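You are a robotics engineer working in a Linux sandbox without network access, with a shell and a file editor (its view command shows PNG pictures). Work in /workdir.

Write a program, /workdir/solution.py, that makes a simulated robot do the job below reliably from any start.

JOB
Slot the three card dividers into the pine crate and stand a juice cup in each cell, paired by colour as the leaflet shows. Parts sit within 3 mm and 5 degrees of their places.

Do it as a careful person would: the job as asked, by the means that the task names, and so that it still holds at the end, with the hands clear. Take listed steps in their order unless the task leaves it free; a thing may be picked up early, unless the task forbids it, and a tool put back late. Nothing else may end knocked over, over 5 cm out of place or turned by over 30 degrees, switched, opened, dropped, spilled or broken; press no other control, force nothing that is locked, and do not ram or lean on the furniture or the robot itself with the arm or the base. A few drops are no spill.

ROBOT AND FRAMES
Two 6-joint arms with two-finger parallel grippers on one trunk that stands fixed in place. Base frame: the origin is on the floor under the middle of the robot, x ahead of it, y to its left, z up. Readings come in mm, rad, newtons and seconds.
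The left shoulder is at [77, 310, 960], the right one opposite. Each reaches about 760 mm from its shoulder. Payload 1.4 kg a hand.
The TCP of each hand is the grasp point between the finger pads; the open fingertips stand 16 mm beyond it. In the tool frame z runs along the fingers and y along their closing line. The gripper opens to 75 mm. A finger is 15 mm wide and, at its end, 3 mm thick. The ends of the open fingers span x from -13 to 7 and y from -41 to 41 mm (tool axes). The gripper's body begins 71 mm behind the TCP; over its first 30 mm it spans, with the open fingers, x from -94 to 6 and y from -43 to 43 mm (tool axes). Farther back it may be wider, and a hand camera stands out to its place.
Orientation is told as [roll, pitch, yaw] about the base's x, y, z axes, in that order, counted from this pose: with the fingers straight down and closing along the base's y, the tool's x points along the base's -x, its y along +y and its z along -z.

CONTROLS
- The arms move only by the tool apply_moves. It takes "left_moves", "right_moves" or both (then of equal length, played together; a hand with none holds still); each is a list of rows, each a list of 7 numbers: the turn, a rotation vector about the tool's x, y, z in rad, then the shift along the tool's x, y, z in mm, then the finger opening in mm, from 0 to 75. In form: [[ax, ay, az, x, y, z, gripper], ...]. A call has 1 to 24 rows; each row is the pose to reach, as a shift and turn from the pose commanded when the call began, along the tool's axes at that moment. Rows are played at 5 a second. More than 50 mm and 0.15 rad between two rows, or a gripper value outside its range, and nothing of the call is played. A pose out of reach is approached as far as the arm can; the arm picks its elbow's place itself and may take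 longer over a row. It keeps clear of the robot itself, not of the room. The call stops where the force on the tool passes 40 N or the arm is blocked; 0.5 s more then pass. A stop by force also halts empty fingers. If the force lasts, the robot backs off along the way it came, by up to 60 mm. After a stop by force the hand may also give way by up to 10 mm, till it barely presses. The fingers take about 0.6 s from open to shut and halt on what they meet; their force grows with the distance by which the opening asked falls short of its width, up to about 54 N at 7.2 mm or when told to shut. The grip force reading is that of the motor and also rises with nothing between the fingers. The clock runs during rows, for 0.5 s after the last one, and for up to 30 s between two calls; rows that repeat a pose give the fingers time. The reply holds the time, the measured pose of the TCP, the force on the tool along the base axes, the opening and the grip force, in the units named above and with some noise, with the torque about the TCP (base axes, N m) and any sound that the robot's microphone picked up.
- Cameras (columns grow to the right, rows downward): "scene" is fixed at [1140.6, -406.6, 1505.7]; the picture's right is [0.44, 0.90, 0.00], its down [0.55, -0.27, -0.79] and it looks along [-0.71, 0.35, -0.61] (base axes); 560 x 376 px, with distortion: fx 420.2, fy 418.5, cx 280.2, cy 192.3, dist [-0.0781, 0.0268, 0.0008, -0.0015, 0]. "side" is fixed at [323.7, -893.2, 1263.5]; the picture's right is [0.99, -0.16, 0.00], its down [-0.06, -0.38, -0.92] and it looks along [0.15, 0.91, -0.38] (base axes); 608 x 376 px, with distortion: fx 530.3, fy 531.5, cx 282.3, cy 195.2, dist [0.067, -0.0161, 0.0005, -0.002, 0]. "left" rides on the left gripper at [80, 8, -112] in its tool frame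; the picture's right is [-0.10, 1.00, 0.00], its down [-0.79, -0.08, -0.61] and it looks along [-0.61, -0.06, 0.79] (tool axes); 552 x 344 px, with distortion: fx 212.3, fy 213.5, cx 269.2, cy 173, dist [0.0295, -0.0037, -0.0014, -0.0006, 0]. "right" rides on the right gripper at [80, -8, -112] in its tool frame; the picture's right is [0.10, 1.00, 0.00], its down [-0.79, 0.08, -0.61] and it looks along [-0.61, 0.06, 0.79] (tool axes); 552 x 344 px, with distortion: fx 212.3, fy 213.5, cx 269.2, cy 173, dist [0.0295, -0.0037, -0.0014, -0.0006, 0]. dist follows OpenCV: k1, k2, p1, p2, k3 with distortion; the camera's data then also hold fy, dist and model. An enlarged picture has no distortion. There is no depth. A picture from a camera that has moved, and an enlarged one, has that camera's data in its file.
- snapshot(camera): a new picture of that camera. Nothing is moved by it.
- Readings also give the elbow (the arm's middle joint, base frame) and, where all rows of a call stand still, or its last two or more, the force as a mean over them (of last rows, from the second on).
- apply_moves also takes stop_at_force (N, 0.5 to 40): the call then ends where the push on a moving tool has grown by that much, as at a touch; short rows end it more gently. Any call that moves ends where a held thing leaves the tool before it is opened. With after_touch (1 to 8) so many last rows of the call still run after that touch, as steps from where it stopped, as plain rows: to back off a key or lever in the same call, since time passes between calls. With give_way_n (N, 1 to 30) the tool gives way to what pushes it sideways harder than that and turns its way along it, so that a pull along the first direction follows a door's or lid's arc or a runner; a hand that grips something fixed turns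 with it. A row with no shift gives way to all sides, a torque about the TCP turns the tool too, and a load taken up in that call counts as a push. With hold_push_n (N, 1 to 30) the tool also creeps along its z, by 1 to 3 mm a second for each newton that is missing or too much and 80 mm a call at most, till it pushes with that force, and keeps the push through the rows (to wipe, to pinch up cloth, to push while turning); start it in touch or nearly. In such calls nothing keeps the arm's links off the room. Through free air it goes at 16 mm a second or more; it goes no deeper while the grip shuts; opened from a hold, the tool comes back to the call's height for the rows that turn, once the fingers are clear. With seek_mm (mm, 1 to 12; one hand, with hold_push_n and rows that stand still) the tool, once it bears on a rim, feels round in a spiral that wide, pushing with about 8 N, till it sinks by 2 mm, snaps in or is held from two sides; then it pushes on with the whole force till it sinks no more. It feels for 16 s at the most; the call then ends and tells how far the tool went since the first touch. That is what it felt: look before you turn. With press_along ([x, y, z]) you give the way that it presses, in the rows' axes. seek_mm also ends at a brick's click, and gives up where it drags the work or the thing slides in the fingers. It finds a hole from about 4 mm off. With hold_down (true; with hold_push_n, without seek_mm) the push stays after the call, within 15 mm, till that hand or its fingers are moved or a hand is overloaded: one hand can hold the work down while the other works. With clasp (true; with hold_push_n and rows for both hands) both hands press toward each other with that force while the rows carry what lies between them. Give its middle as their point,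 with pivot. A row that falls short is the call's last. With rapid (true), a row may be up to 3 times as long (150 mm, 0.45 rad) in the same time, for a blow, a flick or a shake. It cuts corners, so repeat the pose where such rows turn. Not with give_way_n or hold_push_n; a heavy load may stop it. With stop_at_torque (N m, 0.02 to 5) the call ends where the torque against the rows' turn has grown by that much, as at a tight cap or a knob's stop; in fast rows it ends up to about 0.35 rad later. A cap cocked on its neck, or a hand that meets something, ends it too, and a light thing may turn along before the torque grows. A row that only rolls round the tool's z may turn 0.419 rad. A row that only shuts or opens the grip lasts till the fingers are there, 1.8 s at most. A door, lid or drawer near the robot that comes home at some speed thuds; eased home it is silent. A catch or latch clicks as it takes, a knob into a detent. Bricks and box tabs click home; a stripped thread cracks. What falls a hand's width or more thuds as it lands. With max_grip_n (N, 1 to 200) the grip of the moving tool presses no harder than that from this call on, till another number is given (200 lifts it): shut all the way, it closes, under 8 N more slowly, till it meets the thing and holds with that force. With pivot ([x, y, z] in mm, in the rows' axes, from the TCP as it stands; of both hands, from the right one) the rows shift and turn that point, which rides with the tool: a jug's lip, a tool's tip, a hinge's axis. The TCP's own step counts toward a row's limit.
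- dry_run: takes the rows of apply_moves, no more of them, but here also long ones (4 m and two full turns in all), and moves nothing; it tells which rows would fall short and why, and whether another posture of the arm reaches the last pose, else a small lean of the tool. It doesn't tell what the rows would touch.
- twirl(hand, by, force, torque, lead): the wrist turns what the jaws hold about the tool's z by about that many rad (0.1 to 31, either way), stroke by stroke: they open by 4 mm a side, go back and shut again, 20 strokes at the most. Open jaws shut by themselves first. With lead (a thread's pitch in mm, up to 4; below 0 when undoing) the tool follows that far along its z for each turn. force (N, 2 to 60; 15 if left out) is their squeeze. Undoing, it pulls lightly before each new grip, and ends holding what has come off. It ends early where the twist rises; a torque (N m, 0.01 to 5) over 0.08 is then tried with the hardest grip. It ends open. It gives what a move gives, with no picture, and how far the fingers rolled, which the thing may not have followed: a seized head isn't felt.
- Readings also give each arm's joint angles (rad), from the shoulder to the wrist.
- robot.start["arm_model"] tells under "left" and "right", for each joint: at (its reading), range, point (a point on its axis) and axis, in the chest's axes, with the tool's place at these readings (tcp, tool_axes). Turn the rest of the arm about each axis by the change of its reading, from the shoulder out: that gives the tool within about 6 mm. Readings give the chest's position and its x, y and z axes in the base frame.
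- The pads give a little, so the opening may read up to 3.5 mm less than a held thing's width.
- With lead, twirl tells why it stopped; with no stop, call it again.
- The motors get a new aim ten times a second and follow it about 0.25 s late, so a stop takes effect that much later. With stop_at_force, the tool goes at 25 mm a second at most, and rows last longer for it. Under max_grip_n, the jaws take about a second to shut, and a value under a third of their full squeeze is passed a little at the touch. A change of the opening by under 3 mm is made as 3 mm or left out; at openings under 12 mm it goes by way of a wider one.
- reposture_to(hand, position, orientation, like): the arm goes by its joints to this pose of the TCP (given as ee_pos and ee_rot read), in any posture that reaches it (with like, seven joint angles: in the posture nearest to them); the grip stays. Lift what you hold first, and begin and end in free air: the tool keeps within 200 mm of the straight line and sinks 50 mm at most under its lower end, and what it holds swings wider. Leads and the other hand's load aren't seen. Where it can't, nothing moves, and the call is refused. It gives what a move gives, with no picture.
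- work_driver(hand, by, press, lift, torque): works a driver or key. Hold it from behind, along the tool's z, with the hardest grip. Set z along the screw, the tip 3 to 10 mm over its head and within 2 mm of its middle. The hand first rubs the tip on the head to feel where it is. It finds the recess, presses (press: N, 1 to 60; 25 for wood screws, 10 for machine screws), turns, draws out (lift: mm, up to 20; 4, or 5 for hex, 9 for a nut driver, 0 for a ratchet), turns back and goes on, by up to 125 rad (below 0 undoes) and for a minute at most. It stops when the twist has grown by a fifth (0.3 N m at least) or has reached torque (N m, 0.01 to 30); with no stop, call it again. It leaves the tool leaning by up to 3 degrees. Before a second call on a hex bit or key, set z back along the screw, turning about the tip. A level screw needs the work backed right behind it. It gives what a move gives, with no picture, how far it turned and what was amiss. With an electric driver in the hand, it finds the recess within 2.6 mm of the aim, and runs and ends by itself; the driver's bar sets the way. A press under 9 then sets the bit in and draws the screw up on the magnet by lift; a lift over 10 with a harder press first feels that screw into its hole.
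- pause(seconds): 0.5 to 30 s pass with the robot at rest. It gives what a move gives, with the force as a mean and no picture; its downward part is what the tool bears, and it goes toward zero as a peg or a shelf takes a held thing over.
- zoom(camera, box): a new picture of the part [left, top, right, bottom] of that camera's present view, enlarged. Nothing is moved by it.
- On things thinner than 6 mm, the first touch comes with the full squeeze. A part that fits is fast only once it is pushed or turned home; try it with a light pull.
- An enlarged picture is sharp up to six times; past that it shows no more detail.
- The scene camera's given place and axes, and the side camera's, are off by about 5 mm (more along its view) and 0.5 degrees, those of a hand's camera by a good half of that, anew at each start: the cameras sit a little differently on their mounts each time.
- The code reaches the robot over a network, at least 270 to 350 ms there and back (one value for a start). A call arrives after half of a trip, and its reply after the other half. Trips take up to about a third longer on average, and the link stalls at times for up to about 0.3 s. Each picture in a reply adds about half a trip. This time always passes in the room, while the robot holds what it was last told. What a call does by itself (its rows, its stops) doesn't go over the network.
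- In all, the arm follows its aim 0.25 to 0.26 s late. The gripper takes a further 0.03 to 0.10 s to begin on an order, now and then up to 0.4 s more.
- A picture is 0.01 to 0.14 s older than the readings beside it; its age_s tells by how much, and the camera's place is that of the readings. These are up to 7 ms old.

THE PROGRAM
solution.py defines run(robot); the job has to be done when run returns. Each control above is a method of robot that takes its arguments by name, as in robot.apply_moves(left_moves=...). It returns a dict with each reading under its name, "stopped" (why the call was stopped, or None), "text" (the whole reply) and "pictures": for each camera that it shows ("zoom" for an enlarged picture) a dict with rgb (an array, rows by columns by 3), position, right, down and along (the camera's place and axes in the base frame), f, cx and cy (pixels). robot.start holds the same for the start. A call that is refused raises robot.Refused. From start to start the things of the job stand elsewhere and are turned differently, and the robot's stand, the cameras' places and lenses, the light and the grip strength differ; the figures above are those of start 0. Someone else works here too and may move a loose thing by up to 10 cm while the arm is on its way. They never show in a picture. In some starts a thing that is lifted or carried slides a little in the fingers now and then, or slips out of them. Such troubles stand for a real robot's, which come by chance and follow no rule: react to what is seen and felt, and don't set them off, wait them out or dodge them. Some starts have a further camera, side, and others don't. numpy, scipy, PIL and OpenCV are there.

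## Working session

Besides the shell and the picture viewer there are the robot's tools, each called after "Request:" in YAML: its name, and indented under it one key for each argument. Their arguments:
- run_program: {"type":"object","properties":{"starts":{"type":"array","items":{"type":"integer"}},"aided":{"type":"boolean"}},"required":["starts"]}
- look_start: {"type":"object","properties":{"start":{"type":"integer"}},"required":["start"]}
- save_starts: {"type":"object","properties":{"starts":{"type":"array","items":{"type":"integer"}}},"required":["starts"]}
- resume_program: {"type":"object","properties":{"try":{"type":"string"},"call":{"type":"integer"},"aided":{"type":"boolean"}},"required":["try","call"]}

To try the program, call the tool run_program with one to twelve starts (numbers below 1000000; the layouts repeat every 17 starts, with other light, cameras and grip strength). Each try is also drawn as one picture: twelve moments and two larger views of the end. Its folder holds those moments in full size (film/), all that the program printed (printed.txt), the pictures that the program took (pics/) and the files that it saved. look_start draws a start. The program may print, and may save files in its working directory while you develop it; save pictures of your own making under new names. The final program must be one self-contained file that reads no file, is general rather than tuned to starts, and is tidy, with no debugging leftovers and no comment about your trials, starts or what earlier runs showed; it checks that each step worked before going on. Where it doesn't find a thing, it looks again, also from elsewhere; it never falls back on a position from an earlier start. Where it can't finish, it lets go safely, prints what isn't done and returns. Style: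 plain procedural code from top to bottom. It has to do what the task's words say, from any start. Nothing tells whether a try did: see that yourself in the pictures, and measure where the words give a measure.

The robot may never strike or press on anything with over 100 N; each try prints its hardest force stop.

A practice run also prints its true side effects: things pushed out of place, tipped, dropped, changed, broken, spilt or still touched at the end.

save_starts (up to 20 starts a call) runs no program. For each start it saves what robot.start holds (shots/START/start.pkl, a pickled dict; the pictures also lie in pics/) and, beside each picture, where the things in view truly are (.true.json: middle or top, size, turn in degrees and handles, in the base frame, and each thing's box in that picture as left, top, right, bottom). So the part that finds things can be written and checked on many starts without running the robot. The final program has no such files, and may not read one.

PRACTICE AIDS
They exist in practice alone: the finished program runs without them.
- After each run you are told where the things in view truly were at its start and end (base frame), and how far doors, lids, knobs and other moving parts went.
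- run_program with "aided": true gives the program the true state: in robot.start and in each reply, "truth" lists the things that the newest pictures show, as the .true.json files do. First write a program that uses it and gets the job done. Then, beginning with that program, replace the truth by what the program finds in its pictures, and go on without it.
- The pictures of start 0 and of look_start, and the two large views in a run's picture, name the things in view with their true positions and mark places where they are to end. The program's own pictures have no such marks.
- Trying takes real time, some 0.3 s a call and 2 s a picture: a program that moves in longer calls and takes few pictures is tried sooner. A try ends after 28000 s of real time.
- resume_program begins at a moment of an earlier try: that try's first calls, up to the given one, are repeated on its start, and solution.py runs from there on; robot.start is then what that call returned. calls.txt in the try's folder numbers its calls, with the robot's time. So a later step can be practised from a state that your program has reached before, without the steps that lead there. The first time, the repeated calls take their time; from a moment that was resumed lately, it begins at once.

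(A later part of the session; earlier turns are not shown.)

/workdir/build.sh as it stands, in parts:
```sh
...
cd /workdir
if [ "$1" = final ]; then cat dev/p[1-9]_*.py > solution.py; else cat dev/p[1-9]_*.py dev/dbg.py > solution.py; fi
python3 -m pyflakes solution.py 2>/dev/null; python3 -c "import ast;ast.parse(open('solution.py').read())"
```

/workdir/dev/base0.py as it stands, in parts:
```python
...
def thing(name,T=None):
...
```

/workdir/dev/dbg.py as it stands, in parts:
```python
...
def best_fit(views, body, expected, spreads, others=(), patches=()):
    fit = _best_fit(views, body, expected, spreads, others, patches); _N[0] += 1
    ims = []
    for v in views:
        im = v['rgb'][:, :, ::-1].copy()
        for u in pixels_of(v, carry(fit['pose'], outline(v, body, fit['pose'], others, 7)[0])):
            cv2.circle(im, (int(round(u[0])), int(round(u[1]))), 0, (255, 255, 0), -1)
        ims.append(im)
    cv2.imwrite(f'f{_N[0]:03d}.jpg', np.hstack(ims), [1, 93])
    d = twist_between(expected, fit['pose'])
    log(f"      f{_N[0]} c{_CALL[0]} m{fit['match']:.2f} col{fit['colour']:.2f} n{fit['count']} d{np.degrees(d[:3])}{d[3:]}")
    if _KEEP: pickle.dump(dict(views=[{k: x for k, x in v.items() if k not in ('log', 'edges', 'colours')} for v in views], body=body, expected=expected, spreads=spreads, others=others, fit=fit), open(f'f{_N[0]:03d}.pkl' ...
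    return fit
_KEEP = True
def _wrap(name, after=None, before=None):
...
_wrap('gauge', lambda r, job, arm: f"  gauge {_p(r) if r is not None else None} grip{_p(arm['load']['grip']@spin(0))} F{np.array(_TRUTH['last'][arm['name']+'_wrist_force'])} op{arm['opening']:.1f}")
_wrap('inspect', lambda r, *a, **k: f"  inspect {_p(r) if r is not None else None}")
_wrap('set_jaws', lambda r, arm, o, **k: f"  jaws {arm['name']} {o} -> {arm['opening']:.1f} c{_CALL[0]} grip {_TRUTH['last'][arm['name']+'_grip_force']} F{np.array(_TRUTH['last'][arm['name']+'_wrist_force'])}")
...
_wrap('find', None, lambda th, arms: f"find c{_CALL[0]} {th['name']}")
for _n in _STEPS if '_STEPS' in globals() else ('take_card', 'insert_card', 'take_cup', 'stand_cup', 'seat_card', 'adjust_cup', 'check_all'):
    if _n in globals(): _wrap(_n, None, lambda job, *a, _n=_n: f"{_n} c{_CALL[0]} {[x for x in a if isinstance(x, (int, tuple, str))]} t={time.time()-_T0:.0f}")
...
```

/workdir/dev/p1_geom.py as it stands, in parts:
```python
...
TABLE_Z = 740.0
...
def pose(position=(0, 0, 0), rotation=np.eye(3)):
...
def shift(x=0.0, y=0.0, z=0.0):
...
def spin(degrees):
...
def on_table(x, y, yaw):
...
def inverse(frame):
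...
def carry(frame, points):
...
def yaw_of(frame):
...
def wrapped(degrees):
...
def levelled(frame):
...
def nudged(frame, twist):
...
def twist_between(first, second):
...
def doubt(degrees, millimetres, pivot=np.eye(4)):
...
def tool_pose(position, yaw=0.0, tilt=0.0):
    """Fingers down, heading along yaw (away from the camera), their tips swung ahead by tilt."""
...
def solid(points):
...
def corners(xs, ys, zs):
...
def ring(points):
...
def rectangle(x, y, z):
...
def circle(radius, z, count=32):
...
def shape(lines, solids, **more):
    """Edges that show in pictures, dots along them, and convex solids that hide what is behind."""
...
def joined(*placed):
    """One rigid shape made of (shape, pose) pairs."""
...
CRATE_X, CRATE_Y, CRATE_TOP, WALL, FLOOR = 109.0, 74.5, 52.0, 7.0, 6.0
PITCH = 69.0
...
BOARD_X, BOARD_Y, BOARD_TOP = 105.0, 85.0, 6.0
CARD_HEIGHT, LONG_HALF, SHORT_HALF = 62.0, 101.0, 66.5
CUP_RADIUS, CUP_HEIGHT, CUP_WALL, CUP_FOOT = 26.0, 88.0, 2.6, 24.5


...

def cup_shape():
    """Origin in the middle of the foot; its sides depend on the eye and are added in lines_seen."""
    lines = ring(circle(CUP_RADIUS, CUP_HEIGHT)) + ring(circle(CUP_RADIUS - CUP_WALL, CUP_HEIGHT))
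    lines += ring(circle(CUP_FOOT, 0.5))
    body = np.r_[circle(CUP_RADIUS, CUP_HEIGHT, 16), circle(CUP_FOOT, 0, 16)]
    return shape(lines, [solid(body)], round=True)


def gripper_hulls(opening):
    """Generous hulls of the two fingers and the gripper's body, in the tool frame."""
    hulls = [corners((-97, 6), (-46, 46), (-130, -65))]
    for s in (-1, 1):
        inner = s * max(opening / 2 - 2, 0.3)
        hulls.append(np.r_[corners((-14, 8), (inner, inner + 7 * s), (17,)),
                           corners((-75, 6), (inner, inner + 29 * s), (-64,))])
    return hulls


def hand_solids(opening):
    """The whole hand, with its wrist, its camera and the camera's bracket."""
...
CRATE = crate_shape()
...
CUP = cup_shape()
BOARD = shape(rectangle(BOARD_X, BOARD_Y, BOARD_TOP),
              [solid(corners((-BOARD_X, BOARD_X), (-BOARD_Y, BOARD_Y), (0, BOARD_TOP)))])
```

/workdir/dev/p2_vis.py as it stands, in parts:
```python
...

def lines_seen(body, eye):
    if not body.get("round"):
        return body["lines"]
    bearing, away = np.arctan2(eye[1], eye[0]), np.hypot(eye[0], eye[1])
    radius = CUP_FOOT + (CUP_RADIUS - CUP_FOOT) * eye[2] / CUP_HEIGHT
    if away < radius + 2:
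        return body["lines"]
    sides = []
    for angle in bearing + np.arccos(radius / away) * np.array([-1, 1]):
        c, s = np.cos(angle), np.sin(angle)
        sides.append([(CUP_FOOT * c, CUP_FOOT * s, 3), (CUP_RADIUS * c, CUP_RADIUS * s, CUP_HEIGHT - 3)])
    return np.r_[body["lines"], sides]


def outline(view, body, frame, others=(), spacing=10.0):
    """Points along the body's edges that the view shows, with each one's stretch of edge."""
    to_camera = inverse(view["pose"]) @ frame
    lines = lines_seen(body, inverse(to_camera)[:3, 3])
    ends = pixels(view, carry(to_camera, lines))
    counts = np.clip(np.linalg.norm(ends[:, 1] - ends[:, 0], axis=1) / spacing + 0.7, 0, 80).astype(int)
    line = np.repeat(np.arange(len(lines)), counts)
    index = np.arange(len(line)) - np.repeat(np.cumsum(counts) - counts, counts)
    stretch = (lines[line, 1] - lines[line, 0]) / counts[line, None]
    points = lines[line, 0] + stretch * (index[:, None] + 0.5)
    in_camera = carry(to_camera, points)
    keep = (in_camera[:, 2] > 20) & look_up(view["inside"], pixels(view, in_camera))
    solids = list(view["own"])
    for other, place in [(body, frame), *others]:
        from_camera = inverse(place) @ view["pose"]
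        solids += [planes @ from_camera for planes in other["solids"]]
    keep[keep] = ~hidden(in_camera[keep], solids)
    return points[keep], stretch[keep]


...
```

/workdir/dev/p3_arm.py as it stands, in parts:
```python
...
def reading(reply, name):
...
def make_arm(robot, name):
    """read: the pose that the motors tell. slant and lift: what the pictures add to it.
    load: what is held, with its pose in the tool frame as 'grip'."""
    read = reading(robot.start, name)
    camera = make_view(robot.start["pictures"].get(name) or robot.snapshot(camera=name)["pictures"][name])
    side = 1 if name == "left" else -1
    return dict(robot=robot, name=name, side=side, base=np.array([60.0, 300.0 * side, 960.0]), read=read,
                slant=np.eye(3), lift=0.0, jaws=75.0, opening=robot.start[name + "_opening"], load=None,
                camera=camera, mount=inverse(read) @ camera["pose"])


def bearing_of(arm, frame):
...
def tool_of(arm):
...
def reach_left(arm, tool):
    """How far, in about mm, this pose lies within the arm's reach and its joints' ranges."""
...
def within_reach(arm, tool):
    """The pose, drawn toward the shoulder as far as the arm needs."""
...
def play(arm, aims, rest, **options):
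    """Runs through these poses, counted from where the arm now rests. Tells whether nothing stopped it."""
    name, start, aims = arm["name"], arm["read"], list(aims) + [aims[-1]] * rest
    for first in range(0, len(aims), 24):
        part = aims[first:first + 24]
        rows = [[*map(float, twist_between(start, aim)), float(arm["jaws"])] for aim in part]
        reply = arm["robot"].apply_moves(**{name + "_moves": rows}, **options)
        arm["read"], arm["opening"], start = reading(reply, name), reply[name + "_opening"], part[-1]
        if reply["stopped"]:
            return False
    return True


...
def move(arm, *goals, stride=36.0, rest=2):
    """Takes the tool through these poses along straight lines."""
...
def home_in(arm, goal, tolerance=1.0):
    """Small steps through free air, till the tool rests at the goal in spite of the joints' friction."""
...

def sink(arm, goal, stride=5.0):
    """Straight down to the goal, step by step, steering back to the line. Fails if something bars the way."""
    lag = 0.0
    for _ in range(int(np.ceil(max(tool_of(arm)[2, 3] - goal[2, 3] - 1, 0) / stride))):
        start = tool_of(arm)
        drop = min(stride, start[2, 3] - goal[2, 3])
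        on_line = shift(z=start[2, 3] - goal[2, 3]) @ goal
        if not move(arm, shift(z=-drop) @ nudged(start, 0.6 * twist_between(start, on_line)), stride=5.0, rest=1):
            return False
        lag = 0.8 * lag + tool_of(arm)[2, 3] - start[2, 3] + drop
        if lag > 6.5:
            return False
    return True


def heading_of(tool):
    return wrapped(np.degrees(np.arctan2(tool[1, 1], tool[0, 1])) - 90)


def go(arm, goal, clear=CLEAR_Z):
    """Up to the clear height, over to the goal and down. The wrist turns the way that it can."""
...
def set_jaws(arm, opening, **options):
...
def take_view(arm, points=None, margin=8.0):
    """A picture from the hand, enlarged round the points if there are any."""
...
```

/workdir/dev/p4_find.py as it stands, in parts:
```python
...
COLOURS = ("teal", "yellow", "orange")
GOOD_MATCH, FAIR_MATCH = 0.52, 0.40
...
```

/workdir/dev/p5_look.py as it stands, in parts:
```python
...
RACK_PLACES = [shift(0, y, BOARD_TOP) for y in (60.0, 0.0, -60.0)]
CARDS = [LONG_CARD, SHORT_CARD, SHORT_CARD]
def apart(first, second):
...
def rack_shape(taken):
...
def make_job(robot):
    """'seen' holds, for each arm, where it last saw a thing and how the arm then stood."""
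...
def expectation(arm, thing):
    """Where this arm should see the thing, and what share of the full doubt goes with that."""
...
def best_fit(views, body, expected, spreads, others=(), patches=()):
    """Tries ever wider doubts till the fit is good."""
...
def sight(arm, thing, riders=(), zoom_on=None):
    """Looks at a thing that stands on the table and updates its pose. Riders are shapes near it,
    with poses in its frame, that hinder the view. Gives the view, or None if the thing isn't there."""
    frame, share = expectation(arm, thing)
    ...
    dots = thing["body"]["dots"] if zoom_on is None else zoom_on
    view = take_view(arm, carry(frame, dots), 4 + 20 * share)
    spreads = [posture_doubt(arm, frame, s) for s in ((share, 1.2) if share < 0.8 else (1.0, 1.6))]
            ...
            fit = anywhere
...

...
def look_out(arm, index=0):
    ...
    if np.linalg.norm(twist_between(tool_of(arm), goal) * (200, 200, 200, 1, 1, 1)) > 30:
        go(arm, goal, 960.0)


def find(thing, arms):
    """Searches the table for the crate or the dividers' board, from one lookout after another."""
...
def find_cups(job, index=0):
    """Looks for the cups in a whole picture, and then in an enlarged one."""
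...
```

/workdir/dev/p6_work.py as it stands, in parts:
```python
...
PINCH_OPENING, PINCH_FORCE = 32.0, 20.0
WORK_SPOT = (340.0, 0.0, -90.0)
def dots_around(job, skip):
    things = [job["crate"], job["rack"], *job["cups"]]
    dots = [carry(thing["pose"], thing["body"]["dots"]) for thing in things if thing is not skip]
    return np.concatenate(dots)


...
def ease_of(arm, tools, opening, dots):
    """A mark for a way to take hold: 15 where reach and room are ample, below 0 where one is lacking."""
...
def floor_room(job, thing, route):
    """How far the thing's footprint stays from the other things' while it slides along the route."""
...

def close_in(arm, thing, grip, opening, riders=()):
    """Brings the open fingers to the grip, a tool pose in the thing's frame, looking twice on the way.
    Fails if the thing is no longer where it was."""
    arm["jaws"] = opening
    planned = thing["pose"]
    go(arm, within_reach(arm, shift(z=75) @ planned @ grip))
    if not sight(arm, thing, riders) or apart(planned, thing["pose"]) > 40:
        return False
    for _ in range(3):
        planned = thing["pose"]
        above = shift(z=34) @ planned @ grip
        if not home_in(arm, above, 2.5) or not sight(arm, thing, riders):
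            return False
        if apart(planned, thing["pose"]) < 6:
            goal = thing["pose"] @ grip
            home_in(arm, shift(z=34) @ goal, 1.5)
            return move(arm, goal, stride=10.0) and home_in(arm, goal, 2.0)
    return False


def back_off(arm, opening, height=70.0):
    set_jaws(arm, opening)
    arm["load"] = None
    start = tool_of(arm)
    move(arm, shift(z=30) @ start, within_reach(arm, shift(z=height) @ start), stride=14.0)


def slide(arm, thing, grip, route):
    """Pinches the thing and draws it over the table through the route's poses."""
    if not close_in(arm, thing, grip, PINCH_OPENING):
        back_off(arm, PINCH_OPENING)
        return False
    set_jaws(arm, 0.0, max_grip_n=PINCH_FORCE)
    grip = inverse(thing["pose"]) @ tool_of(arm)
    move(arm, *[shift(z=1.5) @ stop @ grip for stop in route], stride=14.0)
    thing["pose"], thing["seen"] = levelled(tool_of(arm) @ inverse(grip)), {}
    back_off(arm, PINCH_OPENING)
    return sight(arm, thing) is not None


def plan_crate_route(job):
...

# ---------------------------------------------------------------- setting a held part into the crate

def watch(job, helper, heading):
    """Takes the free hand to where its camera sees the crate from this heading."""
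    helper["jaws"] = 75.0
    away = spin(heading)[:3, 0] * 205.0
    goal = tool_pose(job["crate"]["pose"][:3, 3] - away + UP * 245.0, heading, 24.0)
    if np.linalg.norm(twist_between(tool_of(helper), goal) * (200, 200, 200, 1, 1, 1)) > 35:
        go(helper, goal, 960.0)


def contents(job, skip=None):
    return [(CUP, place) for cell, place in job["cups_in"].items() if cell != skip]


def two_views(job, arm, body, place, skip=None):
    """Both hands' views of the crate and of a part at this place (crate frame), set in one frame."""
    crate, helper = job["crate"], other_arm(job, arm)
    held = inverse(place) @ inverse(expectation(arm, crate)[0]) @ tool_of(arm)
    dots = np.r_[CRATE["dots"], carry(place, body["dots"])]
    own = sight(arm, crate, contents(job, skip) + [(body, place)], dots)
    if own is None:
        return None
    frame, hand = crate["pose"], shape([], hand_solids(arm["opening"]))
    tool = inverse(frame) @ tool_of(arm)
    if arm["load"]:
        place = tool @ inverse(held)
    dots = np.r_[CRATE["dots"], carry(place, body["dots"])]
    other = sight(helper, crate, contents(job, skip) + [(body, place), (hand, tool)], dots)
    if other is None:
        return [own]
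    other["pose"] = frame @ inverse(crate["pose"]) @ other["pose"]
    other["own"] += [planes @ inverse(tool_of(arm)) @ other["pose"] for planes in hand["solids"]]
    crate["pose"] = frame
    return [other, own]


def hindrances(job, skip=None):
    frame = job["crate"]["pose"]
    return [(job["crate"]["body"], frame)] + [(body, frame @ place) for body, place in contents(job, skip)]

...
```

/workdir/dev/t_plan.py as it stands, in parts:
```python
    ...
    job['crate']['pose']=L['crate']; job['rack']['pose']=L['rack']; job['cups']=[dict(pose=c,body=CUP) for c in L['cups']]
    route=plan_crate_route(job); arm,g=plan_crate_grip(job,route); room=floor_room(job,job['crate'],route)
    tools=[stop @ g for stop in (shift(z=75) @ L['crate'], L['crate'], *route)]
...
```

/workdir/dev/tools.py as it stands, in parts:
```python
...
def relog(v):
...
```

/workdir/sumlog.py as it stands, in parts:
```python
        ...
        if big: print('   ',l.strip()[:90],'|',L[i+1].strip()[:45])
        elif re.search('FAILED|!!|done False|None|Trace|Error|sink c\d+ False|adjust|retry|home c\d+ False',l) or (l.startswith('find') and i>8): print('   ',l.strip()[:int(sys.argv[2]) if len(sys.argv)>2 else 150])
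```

View /workdir/v/a.png

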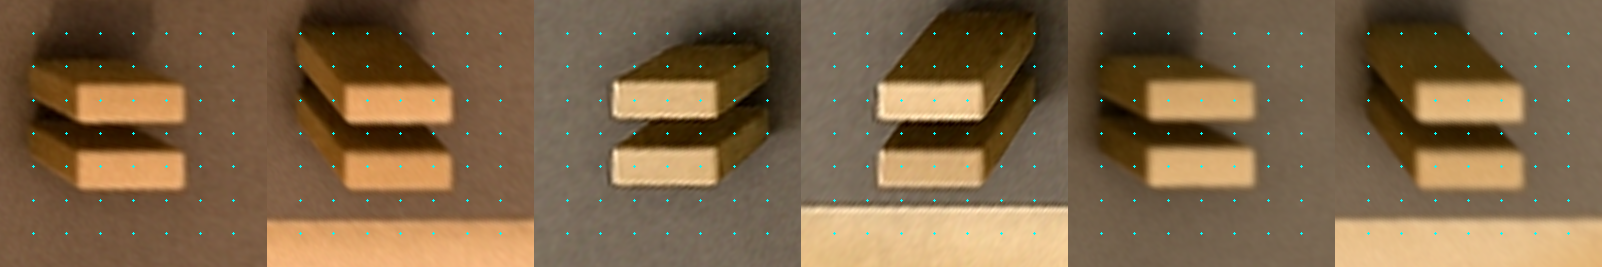

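```bash
cd /workdir && python3 - <<'E'
p=open('dev/p1_geom.py').read()
p=p.replace("CUP_RADIUS, CUP_HEIGHT, CUP_WALL, CUP_FOOT = 26.0, 88.0, 2.6, 24.5\n","CUP_RADIUS, CUP_HEIGHT, CUP_MOUTH = 25.6, 88.0, 23.05\nCUP_PROFILE = np.array([(23.65, 3.1), (24.25, 15.0), (25.0, 30.0), (26.0, 50.0), (25.85, 70.0), (CUP_RADIUS, CUP_HEIGHT)])\n")
a=p.index("def cup_shape"); b=p.index("def gripper_hulls")
p=p[:a]+'''def cup_shape():
    """Origin in the middle of the foot. The edges that show depend on the eye: see lines_seen."""
    lines = ring(circle(CUP_RADIUS, CUP_HEIGHT)) + ring(circle(CUP_PROFILE[0, 0], 0))
    return shape(lines, [solid(np.concatenate([circle(r, z, 16) for r, z in CUP_PROFILE[[0, 3, 5]]]))], round=True)


def board_shape():
    """The dividers' board with its holders. Origin under its middle, x along the cards."""
    lines = rectangle(BOARD_X, BOARD_Y, BOARD_TOP)
    parts = [(shape(lines, [solid(corners((-BOARD_X, BOARD_X), (-BOARD_Y, BOARD_Y), (0, BOARD_TOP)))]), np.eye(4))]
    holder = shape(rectangle(8, 3, 22), [solid(corners((-8, 8), (-3, 3), (BOARD_TOP, 22)))])
    return joined(*parts, *[(holder, shift(x, y + s)) for x in (-50.5, 50.5) for y in (-60, 0, 60) for s in (-5, 5)])


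'''+p[b:]
a=p.index("BOARD = shape(")
p=p[:a]+"BOARD = board_shape()\n"
open('dev/p1_geom.py','w').write(p)

p=open('dev/p2_vis.py').read()
a=p.index("def lines_seen"); b=p.index("def outline")
p=p[:a]+'''def lines_seen(body, eye):
    """The body's edges. A cup shows its mouth, its far lip, its near foot and two flanks."""
    if not body.get("round"):
        return body["lines"]
    radius, height = CUP_PROFILE.T
    away = max(np.hypot(eye[0], eye[1]), 1.0)
    angle = np.arccos(np.clip((radius + np.gradient(radius, height) * (eye[2] - height)) / away, -1, 1))
    curves = [circle(CUP_MOUTH, CUP_HEIGHT)[np.arange(33) % 32], circle(CUP_RADIUS, CUP_HEIGHT)[8:25],
              circle(radius[0], height[0])[np.arange(-7, 8)]]
    curves += [np.stack([radius * np.cos(angle), s * radius * np.sin(angle), height], 1) for s in (-1, 1)]
    lines = np.concatenate([np.stack([curve[:-1], curve[1:]], 1) for curve in curves])
    return carry(spin(np.degrees(np.arctan2(eye[1], eye[0]))), lines)


'''+p[b:]
open('dev/p2_vis.py','w').write(p)

p=open('dev/p3_arm.py').read()
a=p.index("def sink("); b=p.index("def heading_of")
p=p[:a]+'''def sink(arm, goal, stride=5.0):
    """Straight down to the goal in steps, steering back to the line. Where something bars the way,
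    it takes the push off again and fails."""
    lag, pushes = 0.0, []
    for _ in range(int(np.ceil(max(tool_of(arm)[2, 3] - goal[2, 3] - 1, 0) / stride))):
        start = tool_of(arm)
        height = start[2, 3] - goal[2, 3]
        drop = min(stride, height)
        steered = nudged(start, 0.6 * twist_between(start, shift(z=height) @ goal))
        if not move(arm, shift(z=-drop) @ steered, stride=6.0, rest=1):
            return False
        lag = 0.8 * lag + tool_of(arm)[2, 3] - start[2, 3] + drop
        pushes.append(arm["push"])
        if lag > 7 or pushes[-1] > np.median(pushes[:3]) + 10:
            move(arm, shift(z=max(lag, 3.0)) @ tool_of(arm), stride=6.0)
            return False
    return True


'''+p[b:]
p=p.replace('''        arm["read"], arm["opening"], start = reading(reply, name), reply[name + "_opening"], part[-1]
''','''        arm["read"], arm["opening"] = reading(reply, name), reply[name + "_opening"]
        arm["push"], start = reply[name + "_wrist_force"][2], part[-1]
''')
p=p.replace('''opening=robot.start[name + "_opening"], load=None,''','''opening=robot.start[name + "_opening"], push=0.0, load=None,''')
open('dev/p3_arm.py','w').write(p)

p=open('dev/p5_look.py').read()
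p=p.replace('''    view = take_view(arm, carry(frame, dots), 4 + 20 * share)''','''    view = take_view(arm, carry(frame, dots), 8 + 20 * share)''')
p=p.replace('''        go(arm, goal, 960.0)
''','''        go(arm, goal, 960.0)
''')
open('dev/p5_look.py','w').write(p)

p=open('dev/p6_work.py').read()
head=p[:p.index("def close_in(")]
head=head.replace('''    dots = [carry(thing["pose"], thing["body"]["dots"]) for thing in things if thing is not skip]
''','''    dots = [carry(thing["pose"], thing["body"]["dots"]) for thing in things if thing is not skip]
    dots += [carry(job["crate"]["pose"] @ place, CUP["dots"]) for place in job["cups_in"].values()]
''')
open('dev/p6_work.py','w').write(head+'''def close_in(arm, thing, grip, opening, riders=()):
    """Brings the open fingers to the grip, a tool pose in the thing's frame, looking again at each stage.
    Fails if the thing is no longer where it was."""
    arm["jaws"] = opening
    planned = thing["pose"]
    go(arm, within_reach(arm, shift(z=75) @ planned @ grip))
    if not sight(arm, thing, riders) or apart(planned, thing["pose"]) > 50:
        return False
    for _ in range(3):
        planned = thing["pose"]
        if not home_in(arm, shift(z=34) @ planned @ grip, 2.5) or not sight(arm, thing, riders):
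            return False
        if apart(planned, thing["pose"]) > 25:
            return False
        if apart(planned, thing["pose"]) < 6:
            planned = thing["pose"]
            home_in(arm, shift(z=34) @ planned @ grip, 2.0)
            return sink(arm, planned @ grip, 7.0) and sight(arm, thing, riders) is not None \\
                and apart(planned, thing["pose"]) < 6 and home_in(arm, thing["pose"] @ grip, 1.6)
    return False


def rise(arm, height, stride=14.0):
    start = tool_of(arm)
    return move(arm, shift(z=min(height, 32)) @ start, within_reach(arm, shift(z=height) @ start), stride=stride)


def back_off(arm, opening, height=70.0):
    set_jaws(arm, opening)
    arm["load"] = None
    rise(arm, height)


def slide(arm, thing, grip, route):
    """Pinches the thing and draws it over the table through the route's poses."""
    if not close_in(arm, thing, grip, PINCH_OPENING):
        back_off(arm, PINCH_OPENING)
        return False
    set_jaws(arm, 0.0, max_grip_n=PINCH_FORCE)
    if 1 < arm["opening"] < WALL + 3:
        grip = inverse(thing["pose"]) @ tool_of(arm)
        move(arm, *[shift(z=1.5) @ stop @ grip for stop in route], stride=14.0)
        thing["pose"], thing["seen"] = levelled(tool_of(arm) @ inverse(grip)), {}
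    back_off(arm, PINCH_OPENING)
    return sight(arm, thing) is not None


def plan_crate_route(job):
    crate, (x, y, yaw) = job["crate"], WORK_SPOT
    options = []
    for back in (0, 15, 30):
        for aside in (0, 20, -20, 40):
            for first in (0, 60, 120):
                route = [shift(-first) @ crate["pose"], on_table(x - back, y + aside, yaw)][first == 0:]
                room = floor_room(job, crate, route)
                mark = min(min(room) - min(room[0], 20), 0) + min(room[-1] - 25, 0)
                options.append((mark - 0.05 * back - 0.15 * abs(aside) - 0.01 * first, route))
    return max(options, key=lambda option: option[0])[1]


def plan_crate_grip(job, route, arms):
    crate, height = job["crate"], CRATE_TOP - 2
    spots = [(x, WALL / 2 - CRATE_Y, heading) for x in (-72, 72) for heading in (0, 180)]
    spots += [(side * (CRATE_X - WALL / 2), -37, 90) for side in (-1, 1)]
    dots, options = dots_around(job, crate), []
    for arm in arms:
        for x, y, heading in spots:
            for tilt in (15, 25, 35):
                grip = tool_pose((x, y, height), heading, tilt)
                tools = [stop @ grip for stop in (shift(z=75) @ crate["pose"], crate["pose"], *route)]
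                options.append((ease_of(arm, tools, PINCH_OPENING, dots) - 0.1 * tilt, arm, grip))
    return max(options, key=lambda option: option[0])[1:]


def other_arm(job, arm):
    return job["right"] if arm is job["left"] else job["left"]


def bring_crate(job, arms):
    """Slides the crate, with one of these free hands, to where both hands reach all of it from above."""
    crate = job["crate"]
    for _ in range(6):
        route = plan_crate_route(job)
        if apart(crate["pose"], route[-1]) < 40 and crate["pose"][0, 3] > 290 \\
                and abs(wrapped(yaw_of(crate["pose"]) - WORK_SPOT[2])) < 14:
            return
        arm, grip = plan_crate_grip(job, route, arms)
        for idle in arms:
            if idle is not arm:
                look_out(idle)
        if not slide(arm, crate, grip, route):
            find(crate, sorted(arms, key=lambda other: other is not arm))
    raise RuntimeError("the crate could not be brought within reach")
''')
open('dev/p7_set.py','w').write('''

# ---------------------------------------------------------------- setting a held part into the crate

def take_hold(arm, body, frame, force):
    """Shuts the fingers on a part that stands at this pose, and tells whether they have it."""
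    set_jaws(arm, 0.0, max_grip_n=force)
    arm["load"] = dict(body=body, grip=inverse(tool_of(arm)) @ frame, gauged=False, source=tool_of(arm))
    return holds(arm)


def holds(arm):
    return 43 < arm["opening"] < 56 if arm["load"]["body"] is CUP else 1 < arm["opening"] < 6


def watch(job, helper, place):
    """Takes the free hand to where its camera sees this place in the crate, clear of the other hand."""
    helper["jaws"] = 75.0
    above = np.r_[(job["crate"]["pose"] @ place)[:2, 3], TABLE_Z + 240]
    goals = [tool_pose(above - spin(heading)[:3, 0] * 235, heading, 27.0)
             for heading in -helper["side"] * np.arange(65, 101, 5)]
    goal = max(goals, key=lambda tool: min(reach_left(helper, tool), 15))
    if np.linalg.norm(twist_between(tool_of(helper), goal) * (200, 200, 200, 1, 1, 1)) > 20:
        go(helper, goal, 960.0)


def contents(job, skip=None):
    return [(CUP, place) for cell, place in job["cups_in"].items() if cell != skip]


def two_views(job, arm, body, place, skip=None):
    """Both hands' views of the crate and of a part at this place (crate frame), set in one frame."""
    crate, helper = job["crate"], other_arm(job, arm)
    own = sight(arm, crate, contents(job, skip) + [(body, place)], np.r_[CRATE["dots"], carry(place, body["dots"])])
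    if own is None:
        return None
    frame, hand = crate["pose"], shape([], hand_solids(arm["opening"]))
    tool = inverse(frame) @ tool_of(arm)
    if arm["load"]:
        place = tool @ arm["load"]["grip"]
    other = sight(helper, crate, contents(job, skip) + [(body, place), (hand, tool)],
                  np.r_[CRATE["dots"], carry(place, body["dots"])])
    if other is None:
        return [own]
    other["pose"] = frame @ inverse(crate["pose"]) @ other["pose"]
    other["own"] += [planes @ inverse(tool_of(arm)) @ other["pose"] for planes in hand["solids"]]
    crate["pose"] = frame
    return [other, own]


def hindrances(job, skip=None):
    frame = job["crate"]["pose"]
    return [(job["crate"]["body"], frame)] + [(body, frame @ place) for body, place in contents(job, skip)]


def held_place(job, arm):
    return inverse(expectation(arm, job["crate"])[0]) @ tool_of(arm) @ arm["load"]["grip"]


def gauge(job, arm):
    """Finds the held part in the hand, and gives its pose in the crate's frame, or None."""
    load = arm["load"]
    views = holds(arm) and two_views(job, arm, load["body"], held_place(job, arm))
    if not views:
        return None
    held, pivot = tool_of(arm) @ load["grip"], inverse(load["grip"])
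    spreads = [doubt((0.4, 1, 0.4), 1.0, pivot), doubt((1.5, 3, 1.5), 4.0, pivot), doubt((2, 9, 2), (8, 4, 8), pivot)]
    fit = best_fit(views, load["body"], held, spreads[not load["gauged"]:], hindrances(job))
    if fit["match"] < FAIR_MATCH:
        return None
    load["grip"], load["gauged"] = inverse(tool_of(arm)) @ fit["pose"], True
    return held_place(job, arm)


def miss_of(body, place, goal):
    """The largest miss of any of the part's edges: sideways, and in height."""
    if place is None:
        return np.inf, np.inf
    miss = carry(place, body["dots"]) - carry(goal, body["dots"])
    return np.linalg.norm(miss[:, :2], axis=1).max(), np.abs(miss[:, 2]).max()


def tool_for(job, arm, place):
    return expectation(arm, job["crate"])[0] @ place @ inverse(arm["load"]["grip"])


def align(job, arm, goal, tolerance, limit):
    """Looks and corrects till the held part hangs at the goal (crate frame). Gives up if it misses
    by more than the limit, since something may then be in the way."""
    for _ in range(6):
        aside, in_height = miss_of(arm["load"]["body"], gauge(job, arm), goal)
        if aside < tolerance and in_height < tolerance + 1.2:
            return True
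        if max(aside, in_height) > limit or not home_in(arm, tool_for(job, arm, goal), max(0.8, tolerance / 4)):
            return False
        tolerance *= 1.12
    return False


def hover(job, arm, seat, height):
    """Carries the held part over its seat, with the other hand looking on."""
    watch(job, other_arm(job, arm), seat)
    goal = shift(z=height) @ seat
    tool = tool_for(job, arm, goal)
    return go(arm, tool, max(tool[2, 3], 900.0)) and align(job, arm, goal, 12.0, 70.0)


def withdraw(job, arm, height):
    """Lifts the held part straight up till its foot is this high over the table."""
    foot = carry(tool_of(arm) @ arm["load"]["grip"], arm["load"]["body"]["dots"])[:, 2].min()
    rise(arm, max(TABLE_Z + height - foot, 5.0), 8.0)


def regain_crate(job, arm):
    """The laden hand waits aside while the free one finds the crate and brings it back if need be."""
    helper, tool = other_arm(job, arm), tool_of(arm)
    look_out(helper)
    move(arm, within_reach(arm, pose((350.0, 210.0 * arm["side"], max(tool[2, 3], 950.0)), tool[:3, :3])))
    find(job["crate"], (helper,))
    bring_crate(job, (helper,))
    job["crate"]["seen"].pop(arm["name"], None)


def standing_place(job, views, body, place, skip=None):
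    """Where a part that was let go stands in the crate, or None."""
    frame = job["crate"]["pose"]
    fit = best_fit(views, body, frame @ place, [doubt(0.6, (2, 2, 0.6)), doubt(4, 6)], hindrances(job, skip))
    return inverse(frame) @ fit["pose"] if fit["match"] > FAIR_MATCH else None


def inspect(job, arm, body, place):
    for _ in range(2):
        views = two_views(job, arm, body, place)
        found = views and standing_place(job, views, body, place)
        if found is not None:
            return found
        rise(arm, 25.0)
    return None


def take_again(job, arm, body, place, grip, opening, force):
    """Takes hold of a part that stands in the crate."""
    crate = job["crate"]
    if close_in(arm, crate, place @ grip, opening, contents(job) + [(body, place)]) \\
            and take_hold(arm, body, crate["pose"] @ place, force):
        return True
    back_off(arm, opening)
    return False


# ---------------------------------------------------------------- the dividers

CARD_PLACES = [shift(z=FLOOR), shift(PITCH / 2, 0, FLOOR) @ spin(90), shift(-PITCH / 2, 0, FLOOR) @ spin(90)]
CARD_NAMES = ["long divider", "first short divider", "second short divider"]
CARD_GRIPS = [tool_pose((x, 0, CARD_HEIGHT - 6), 0, 15) for x in (0, -36, -36)]


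def plan_card_grip(job, index, frame):
    """The better of the two ways round to take a card, if its board stands at this pose."""
    dots, options = dots_around(job, job["rack"]), []
    for flip in (0, 180):
        grip = RACK_PLACES[index] @ spin(flip) @ CARD_GRIPS[index]
        tools = [frame @ grip, shift(z=45) @ frame @ grip]
        options.append((ease_of(job["left"], tools, PINCH_OPENING, dots) - 0.01 * flip, grip))
    return max(options, key=lambda option: option[0])


def slide_rack(job, goal):
    """Draws the dividers' board by its nearest card."""
    arm, rack = job["left"], job["rack"]
    dots, options = dots_around(job, rack), []
    for flip in (0, 180):
        for x in (-35, 0, 35):
            for tilt in (5, 15, 25):
                grip = RACK_PLACES[2] @ spin(flip) @ tool_pose((x, 0, CARD_HEIGHT - 8), 0, tilt)
                tools = [stop @ grip for stop in (rack["pose"], shift(z=34) @ rack["pose"], goal)]
                ease = ease_of(arm, tools, PINCH_OPENING, dots)
                options.append((ease - 0.1 * abs(x) - 0.1 * abs(tilt - 15), grip))
    if not slide(arm, rack, max(options, key=lambda option: option[0])[1], [goal]):
        find(rack, (arm,))


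def bring_rack(job, index):
    """Slides the dividers' board nearer if this card is out of reach."""
    rack = job["rack"]
    for _ in range(3):
        if plan_card_grip(job, index, rack["pose"])[0] > 0:
            return
        options = []
        for length in range(20, 190, 15):
            for bearing in bearing_of(job["left"], rack["pose"]) + np.array([0, -20, 20]):
                goal = pose(spin(bearing)[:3, 0] * -length) @ rack["pose"]
                ease = min(plan_card_grip(job, index, goal)[0], floor_room(job, rack, [goal])[-1] - 20, 7)
                options.append((ease - 0.02 * length, goal))
        rack.setdefault("home", rack["pose"])
        slide_rack(job, max(options, key=lambda option: option[0])[1])


def return_rack(job):
    """Slides the board back to where it stood, while it still has a card to hold it by."""
    rack = job["rack"]
    for _ in range(3):
        if "home" not in rack or apart(rack["pose"], rack["home"]) < 25:
            return
        away = rack["pose"][:3, 3] - rack["home"][:3, 3]
        slide_rack(job, pose(away * 10 / np.linalg.norm(away)) @ rack["home"])


def take_card(job, index):
    arm, rack = job["left"], job["rack"]
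    for _ in range(5):
        if index < 2:
            bring_rack(job, index)
        else:
            return_rack(job)
        grip = plan_card_grip(job, index, rack["pose"])[1]
        if close_in(arm, rack, grip, PINCH_OPENING) \\
                and take_hold(arm, CARDS[index], rack["pose"] @ grip @ inverse(CARD_GRIPS[index]), PINCH_FORCE) \\
                and rise(arm, 32.0, 8.0) and holds(arm):
            rack["body"] = rack_shape(index + 1)
            return
        back_off(arm, PINCH_OPENING)
        find(rack, (arm,))
    raise RuntimeError("the %s could not be taken" % CARD_NAMES[index])


def lower_card(job, index):
    """Lowers the held card from over the crate. Tells whether it is so deep in its grooves that it can be let go."""
    arm, body, seat = job["left"], CARDS[index], CARD_PLACES[index]
    if index > 0:
        over_long_card = shift(z=CARD_HEIGHT + 5) @ seat
        home_in(arm, tool_for(job, arm, over_long_card), 1.2)
        if not align(job, arm, over_long_card, 2.0, 15.0) or not sink(arm, tool_for(job, arm, shift(z=51) @ seat)):
            return False
    over_grooves = shift(z=50) @ seat
    home_in(arm, tool_for(job, arm, over_grooves), 0.9)
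    if not align(job, arm, over_grooves, 1.4, 8.0 if index else 15.0):
        return False
    if index == 0:
        in_grooves = shift(z=32) @ seat
        sink(arm, tool_for(job, arm, in_grooves), 4.0)
        aside, in_height = miss_of(body, gauge(job, arm), in_grooves)
        if aside > 3.5 or in_height > 8:
            return False
    sink(arm, tool_for(job, arm, shift(z=1) @ seat), 4.0)
    aside, in_height = miss_of(body, gauge(job, arm), seat)
    return aside < 5 and in_height < 28


def insert_card(job, index):
    """Slots the held card in, lets go, and takes it up again if it isn't home. Fails if it is lost."""
    arm, body, seat = job["left"], CARDS[index], CARD_PLACES[index]
    for _ in range(6):
        if not hover(job, arm, seat, 88.0 if index else 72.0):
            if not holds(arm):
                return False
            withdraw(job, arm, 105.0)
            regain_crate(job, arm)
            continue
        if lower_card(job, index):
            place = held_place(job, arm)
            back_off(arm, 24.0, 45.0)
            place = inspect(job, arm, body, place if place[2, 3] > FLOOR + 28 else seat)
            if max(miss_of(body, place, seat)) < 2.6:
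                return True
            if place is None or not take_again(job, arm, body, place, CARD_GRIPS[index], 24.0, PINCH_FORCE):
                return False
        withdraw(job, arm, 85.0)
    raise RuntimeError("the %s would not go into its grooves" % CARD_NAMES[index])


def fit_cards(job):
    for index in range(3):
        take_card(job, index)
        if not insert_card(job, index):
            raise RuntimeError("the %s was lost" % CARD_NAMES[index])
        job["cards_in"].append((CARDS[index], CARD_PLACES[index]))
        job["crate"]["body"] = joined((CRATE, np.eye(4)), *job["cards_in"])


# ---------------------------------------------------------------- the cups

CUP_OPENING, CELL_OPENING, CUP_FORCE, CELL_HEADING = 70.0, 63.0, 10.0, 135.0
CELLS = [(colour, row) for row in (1, -1) for colour in COLOURS]


def cell_place(cell):
    """Seen from the label's side, the leaflet has teal on the left, yellow in the middle, orange on the right."""
    return shift((COLOURS.index(cell[0]) - 1) * PITCH, cell[1] * PITCH / 2, FLOOR) @ spin(CELL_HEADING)


def cup_grip(tilt):
    """The fingers' ends on the cup's top part, clear of the dividers when it stands in its cell."""
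    return tool_pose((0, 0, CUP_HEIGHT - 13), 0, tilt) @ shift(1, 0, -8)


def cell_tilts(job, cell):
    """The tilts of the hand with which it reaches this cell."""
    seat = job["crate"]["pose"] @ cell_place(cell)
    reach = {tilt: min(reach_left(job["right"], shift(z=z) @ seat @ cup_grip(tilt)) for z in (0, 105))
             for tilt in range(15, 56, 5)}
    return [tilt for tilt in reach if reach[tilt] >= min(20, max(reach.values()))]


def plan_cup_grip(job, cup, cell):
    """Gives the mark, the heading and the tilt with which to take the cup and set it into the cell."""
    arm, dots, options = job["right"], dots_around(job, cup), []
    spot, bearing = pose(cup["pose"][:3, 3]), bearing_of(arm, cup["pose"])
    for tilt in cell_tilts(job, cell):
        for swing in range(-75, 76, 15):
            tool = spot @ spin(bearing + swing) @ cup_grip(tilt)
            ease = ease_of(arm, [tool, shift(z=60) @ tool], CUP_OPENING, dots)
            options.append((min(ease, 9) - 0.06 * abs(tilt - 20) - 0.03 * abs(swing), bearing + swing, tilt))
    return max(options)


def take_cup(job):
    """Takes the nearest cup and tells its cell; the far row is filled first."""
    arm = job["right"]
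    for attempt in range(8):
        if not job["cups"]:
            find_cups(job, attempt % 5)
            continue
        cup = min(job["cups"], key=lambda cup: np.linalg.norm(cup["pose"][:2, 3] - arm["base"][:2]))
        cell = next(cell for cell in CELLS if cell[0] == cup["colour"] and cell not in job["cups_in"])
        _, heading, tilt = plan_cup_grip(job, cup, cell)
        cup["pose"], cup["seen"] = pose(cup["pose"][:3, 3]) @ spin(heading), {}
        job["cups"] = [other for other in job["cups"] if other is not cup]
        riders = [(CUP, inverse(cup["pose"]) @ other["pose"]) for other in job["cups"]]
        if close_in(arm, cup, cup_grip(tilt), CUP_OPENING, riders) and take_hold(arm, CUP, cup["pose"], CUP_FORCE) \\
                and rise(arm, 60.0, 12.0) and holds(arm):
            return cell
        back_off(arm, CUP_OPENING)
        find_cups(job)
    raise RuntimeError("no further cup could be taken")


def release_cup(job, cell):
    """Centres the held cup on the floor of its cell, lets go, and notes where it stands."""
    arm, seat = job["right"], cell_place(cell)
    home_in(arm, tool_for(job, arm, shift(z=1.5) @ seat), 0.8)
    if not align(job, arm, shift(z=1.5) @ seat, 1.2, 12.0):
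        return False
    back_off(arm, CELL_OPENING, 45.0)
    place = inspect(job, arm, CUP, seat)
    job["cups_in"][cell] = seat if place is None else place
    return True


def stand_cup(job, cell):
    """Sets the held cup into its cell. Fails if it is lost."""
    arm, seat = job["right"], cell_place(cell)
    for _ in range(5):
        if not hover(job, arm, seat, 100.0):
            if not holds(arm):
                return False
            withdraw(job, arm, 115.0)
            regain_crate(job, arm)
            continue
        home_in(arm, tool_for(job, arm, shift(z=72) @ seat), 1.5)
        if sink(arm, tool_for(job, arm, shift(z=3) @ seat), 8.0) and release_cup(job, cell):
            return True
        withdraw(job, arm, 106.0)
    raise RuntimeError("a %s cup would not go into its cell" % cell[0])


def cup_miss(job, cell):
    return apart(job["cups_in"][cell], cell_place(cell))


def adjust_cup(job, cell):
    """Takes a cup that stands off the middle of its cell again, and centres it."""
    arm = job["right"]
    watch(job, job["left"], cell_place(cell))
    place = job["cups_in"].pop(cell)
    upright = pose(place[:3, 3]) @ spin(CELL_HEADING)
    if not take_again(job, arm, CUP, upright, cup_grip(cell_tilts(job, cell)[0]), CELL_OPENING + 4, CUP_FORCE):
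        job["cups_in"][cell] = place
        return
    rise(arm, 3.0)
    if not release_cup(job, cell):
        withdraw(job, arm, 106.0)
        stand_cup(job, cell)


def check_cups(job):
    """Looks at all the cups in the crate from both sides, and gives the cells whose cups are off centre."""
    arm, middle = job["right"], shift(z=FLOOR)
    for hand in (job["left"], arm):
        watch(job, hand, middle)
    views = two_views(job, arm, shape([], []), middle)
    if views is None:
        find(job["crate"], (arm, job["left"]))
        return None
    for cell, place in job["cups_in"].items():
        found = standing_place(job, views, CUP, place, cell)
        if found is not None:
            job["cups_in"][cell] = found
    return [cell for cell in job["cups_in"] if cup_miss(job, cell) > 2.2]


def stand_cups(job):
    for _ in range(len(CELLS) + 4):
        if len(job["cups_in"]) == len(CELLS):
            break
        cell = take_cup(job)
        if not stand_cup(job, cell):
            back_off(job["right"], CUP_OPENING, 20.0)
            find_cups(job)
        for _ in range(2):
            if cell in job["cups_in"] and cup_miss(job, cell) > 1.9:
                adjust_cup(job, cell)
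    for _ in range(3):
        off_centre = check_cups(job)
        if off_centre == []:
            return
        for cell in off_centre or ():
            adjust_cup(job, cell)
    raise RuntimeError("not all cups stand in the middle of their cells")
''')
open('dev/p8_run.py','w').write('''

# ---------------------------------------------------------------- the job

def do_job(job):
    left, right = job["left"], job["right"]
    look_out(left)
    look_out(right)
    find(job["crate"], (left, right))
    find(job["rack"], (left,))
    find_cups(job)
    bring_crate(job, (left, right))
    look_out(right)
    if left["name"] not in job["crate"]["seen"]:
        find(job["crate"], (left,))
    fit_cards(job)
    look_out(left)
    find_cups(job)
    stand_cups(job)


def run(robot):
    job = make_job(robot)
    try:
        do_job(job)
    except RuntimeError as trouble:
        print("Not done:", trouble)
''')
p=open('dev/dbg.py').read()
p=p.replace("_wrap('inspect', lambda r, *a, **k: f\"  inspect","_wrap('standing_place', lambda r, *a, **k: f\"  inspect").replace("'seat_card', 'adjust_cup', 'check_all'","'lower_card', 'adjust_cup', 'check_cups', 'take_again', 'regain_crate', 'withdraw'")
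p=p.replace("_KEEP = True","_KEEP = False")
p=p.replace("    if _KEEP: pickle","    if _KEEP or fit['match'] < 0.47: pickle")
open('dev/dbg.py','w').write(p)
E
sed -i 's/adjust|retry/adjust|regain|withdraw|take_again/; s/elif re.search(/elif re.search(r/' sumlog.py
./build.sh; cat > dev/t_off.py <<'E'
from tools import *
ms=[]
for f in sorted(glob.glob('runs/009_start*/f*.pkl'))[::7]:
    d=pickle.load(open(f,'rb'))
    if d['body'].get('round'):
        V=[relog(v) for v in d['views']]; r=best_fit(V,CUP,d['expected'],d['spreads'],d['others']); ms.append((len(V),round(d['fit']['match'],2),round(r['match'],2)))
print(ms)
E
python3 dev/t_off.py; sed -i 's/plan_crate_grip(job,route)/plan_crate_grip(job,route,(job["left"],job["right"]))/' dev/t_plan.py; python3 dev/t_plan.py | head -3
```

```text
[(2, np.float64(0.56), np.float64(0.67)), (1, np.float64(0.52), np.float64(0.63)), (2, np.float64(0.49), np.float64(0.65)), (2, np.float64(0.55), np.float64(0.59)), (2, np.float64(0.56), np.float64(0.61)), (2, np.float64(0.48), np.float64(0.63)), (2, np.float64(0.61), np.float64(0.7)), (2, np.float64(0.61), np.float64(0.67)), (2, np.float64(0.52), np.float64(0.69)), (2, np.float64(0.56), np.float64(0.79)), (1, np.float64(0.55), np.float64(0.66)), (2, np.float64(0.44), np.float64(0.56)), (2, np.float64(0.56), np.float64(0.65)), (2, np.float64(0.48), np.float64(0.57)), (2, np.float64(0.59), np.float64(0.65)), (2, np.float64(0.53), np.float64(0.65)), (2, np.float64(0.54), np.float64(0.67)), (2, np.float64(0.6), np.float64(0.75)), (1, np.float64(0.53), np.float64(0.69)), (2, np.float64(0.53), np.float64(0.66)), (1, np.float64(0.53), np.float64(0.66)), (2, np.float64(0.51), np.float64(0.67))]
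0 1 [325.   0.] room 41 26 31 left [-72. -71.] 0 15 ease 15 cards [10, 15, 15] 0.1s
1 1 [325.   0.] room 45 21 30 left [-72. -71.] 0 15 ease 15 cards [15, 15, 15] 0.1s
2 1 [340.   0.] room 129 119 120 right [ 72. -71.] -180 15 ease 15 cards [-66, -1, 13] 0.1s
```

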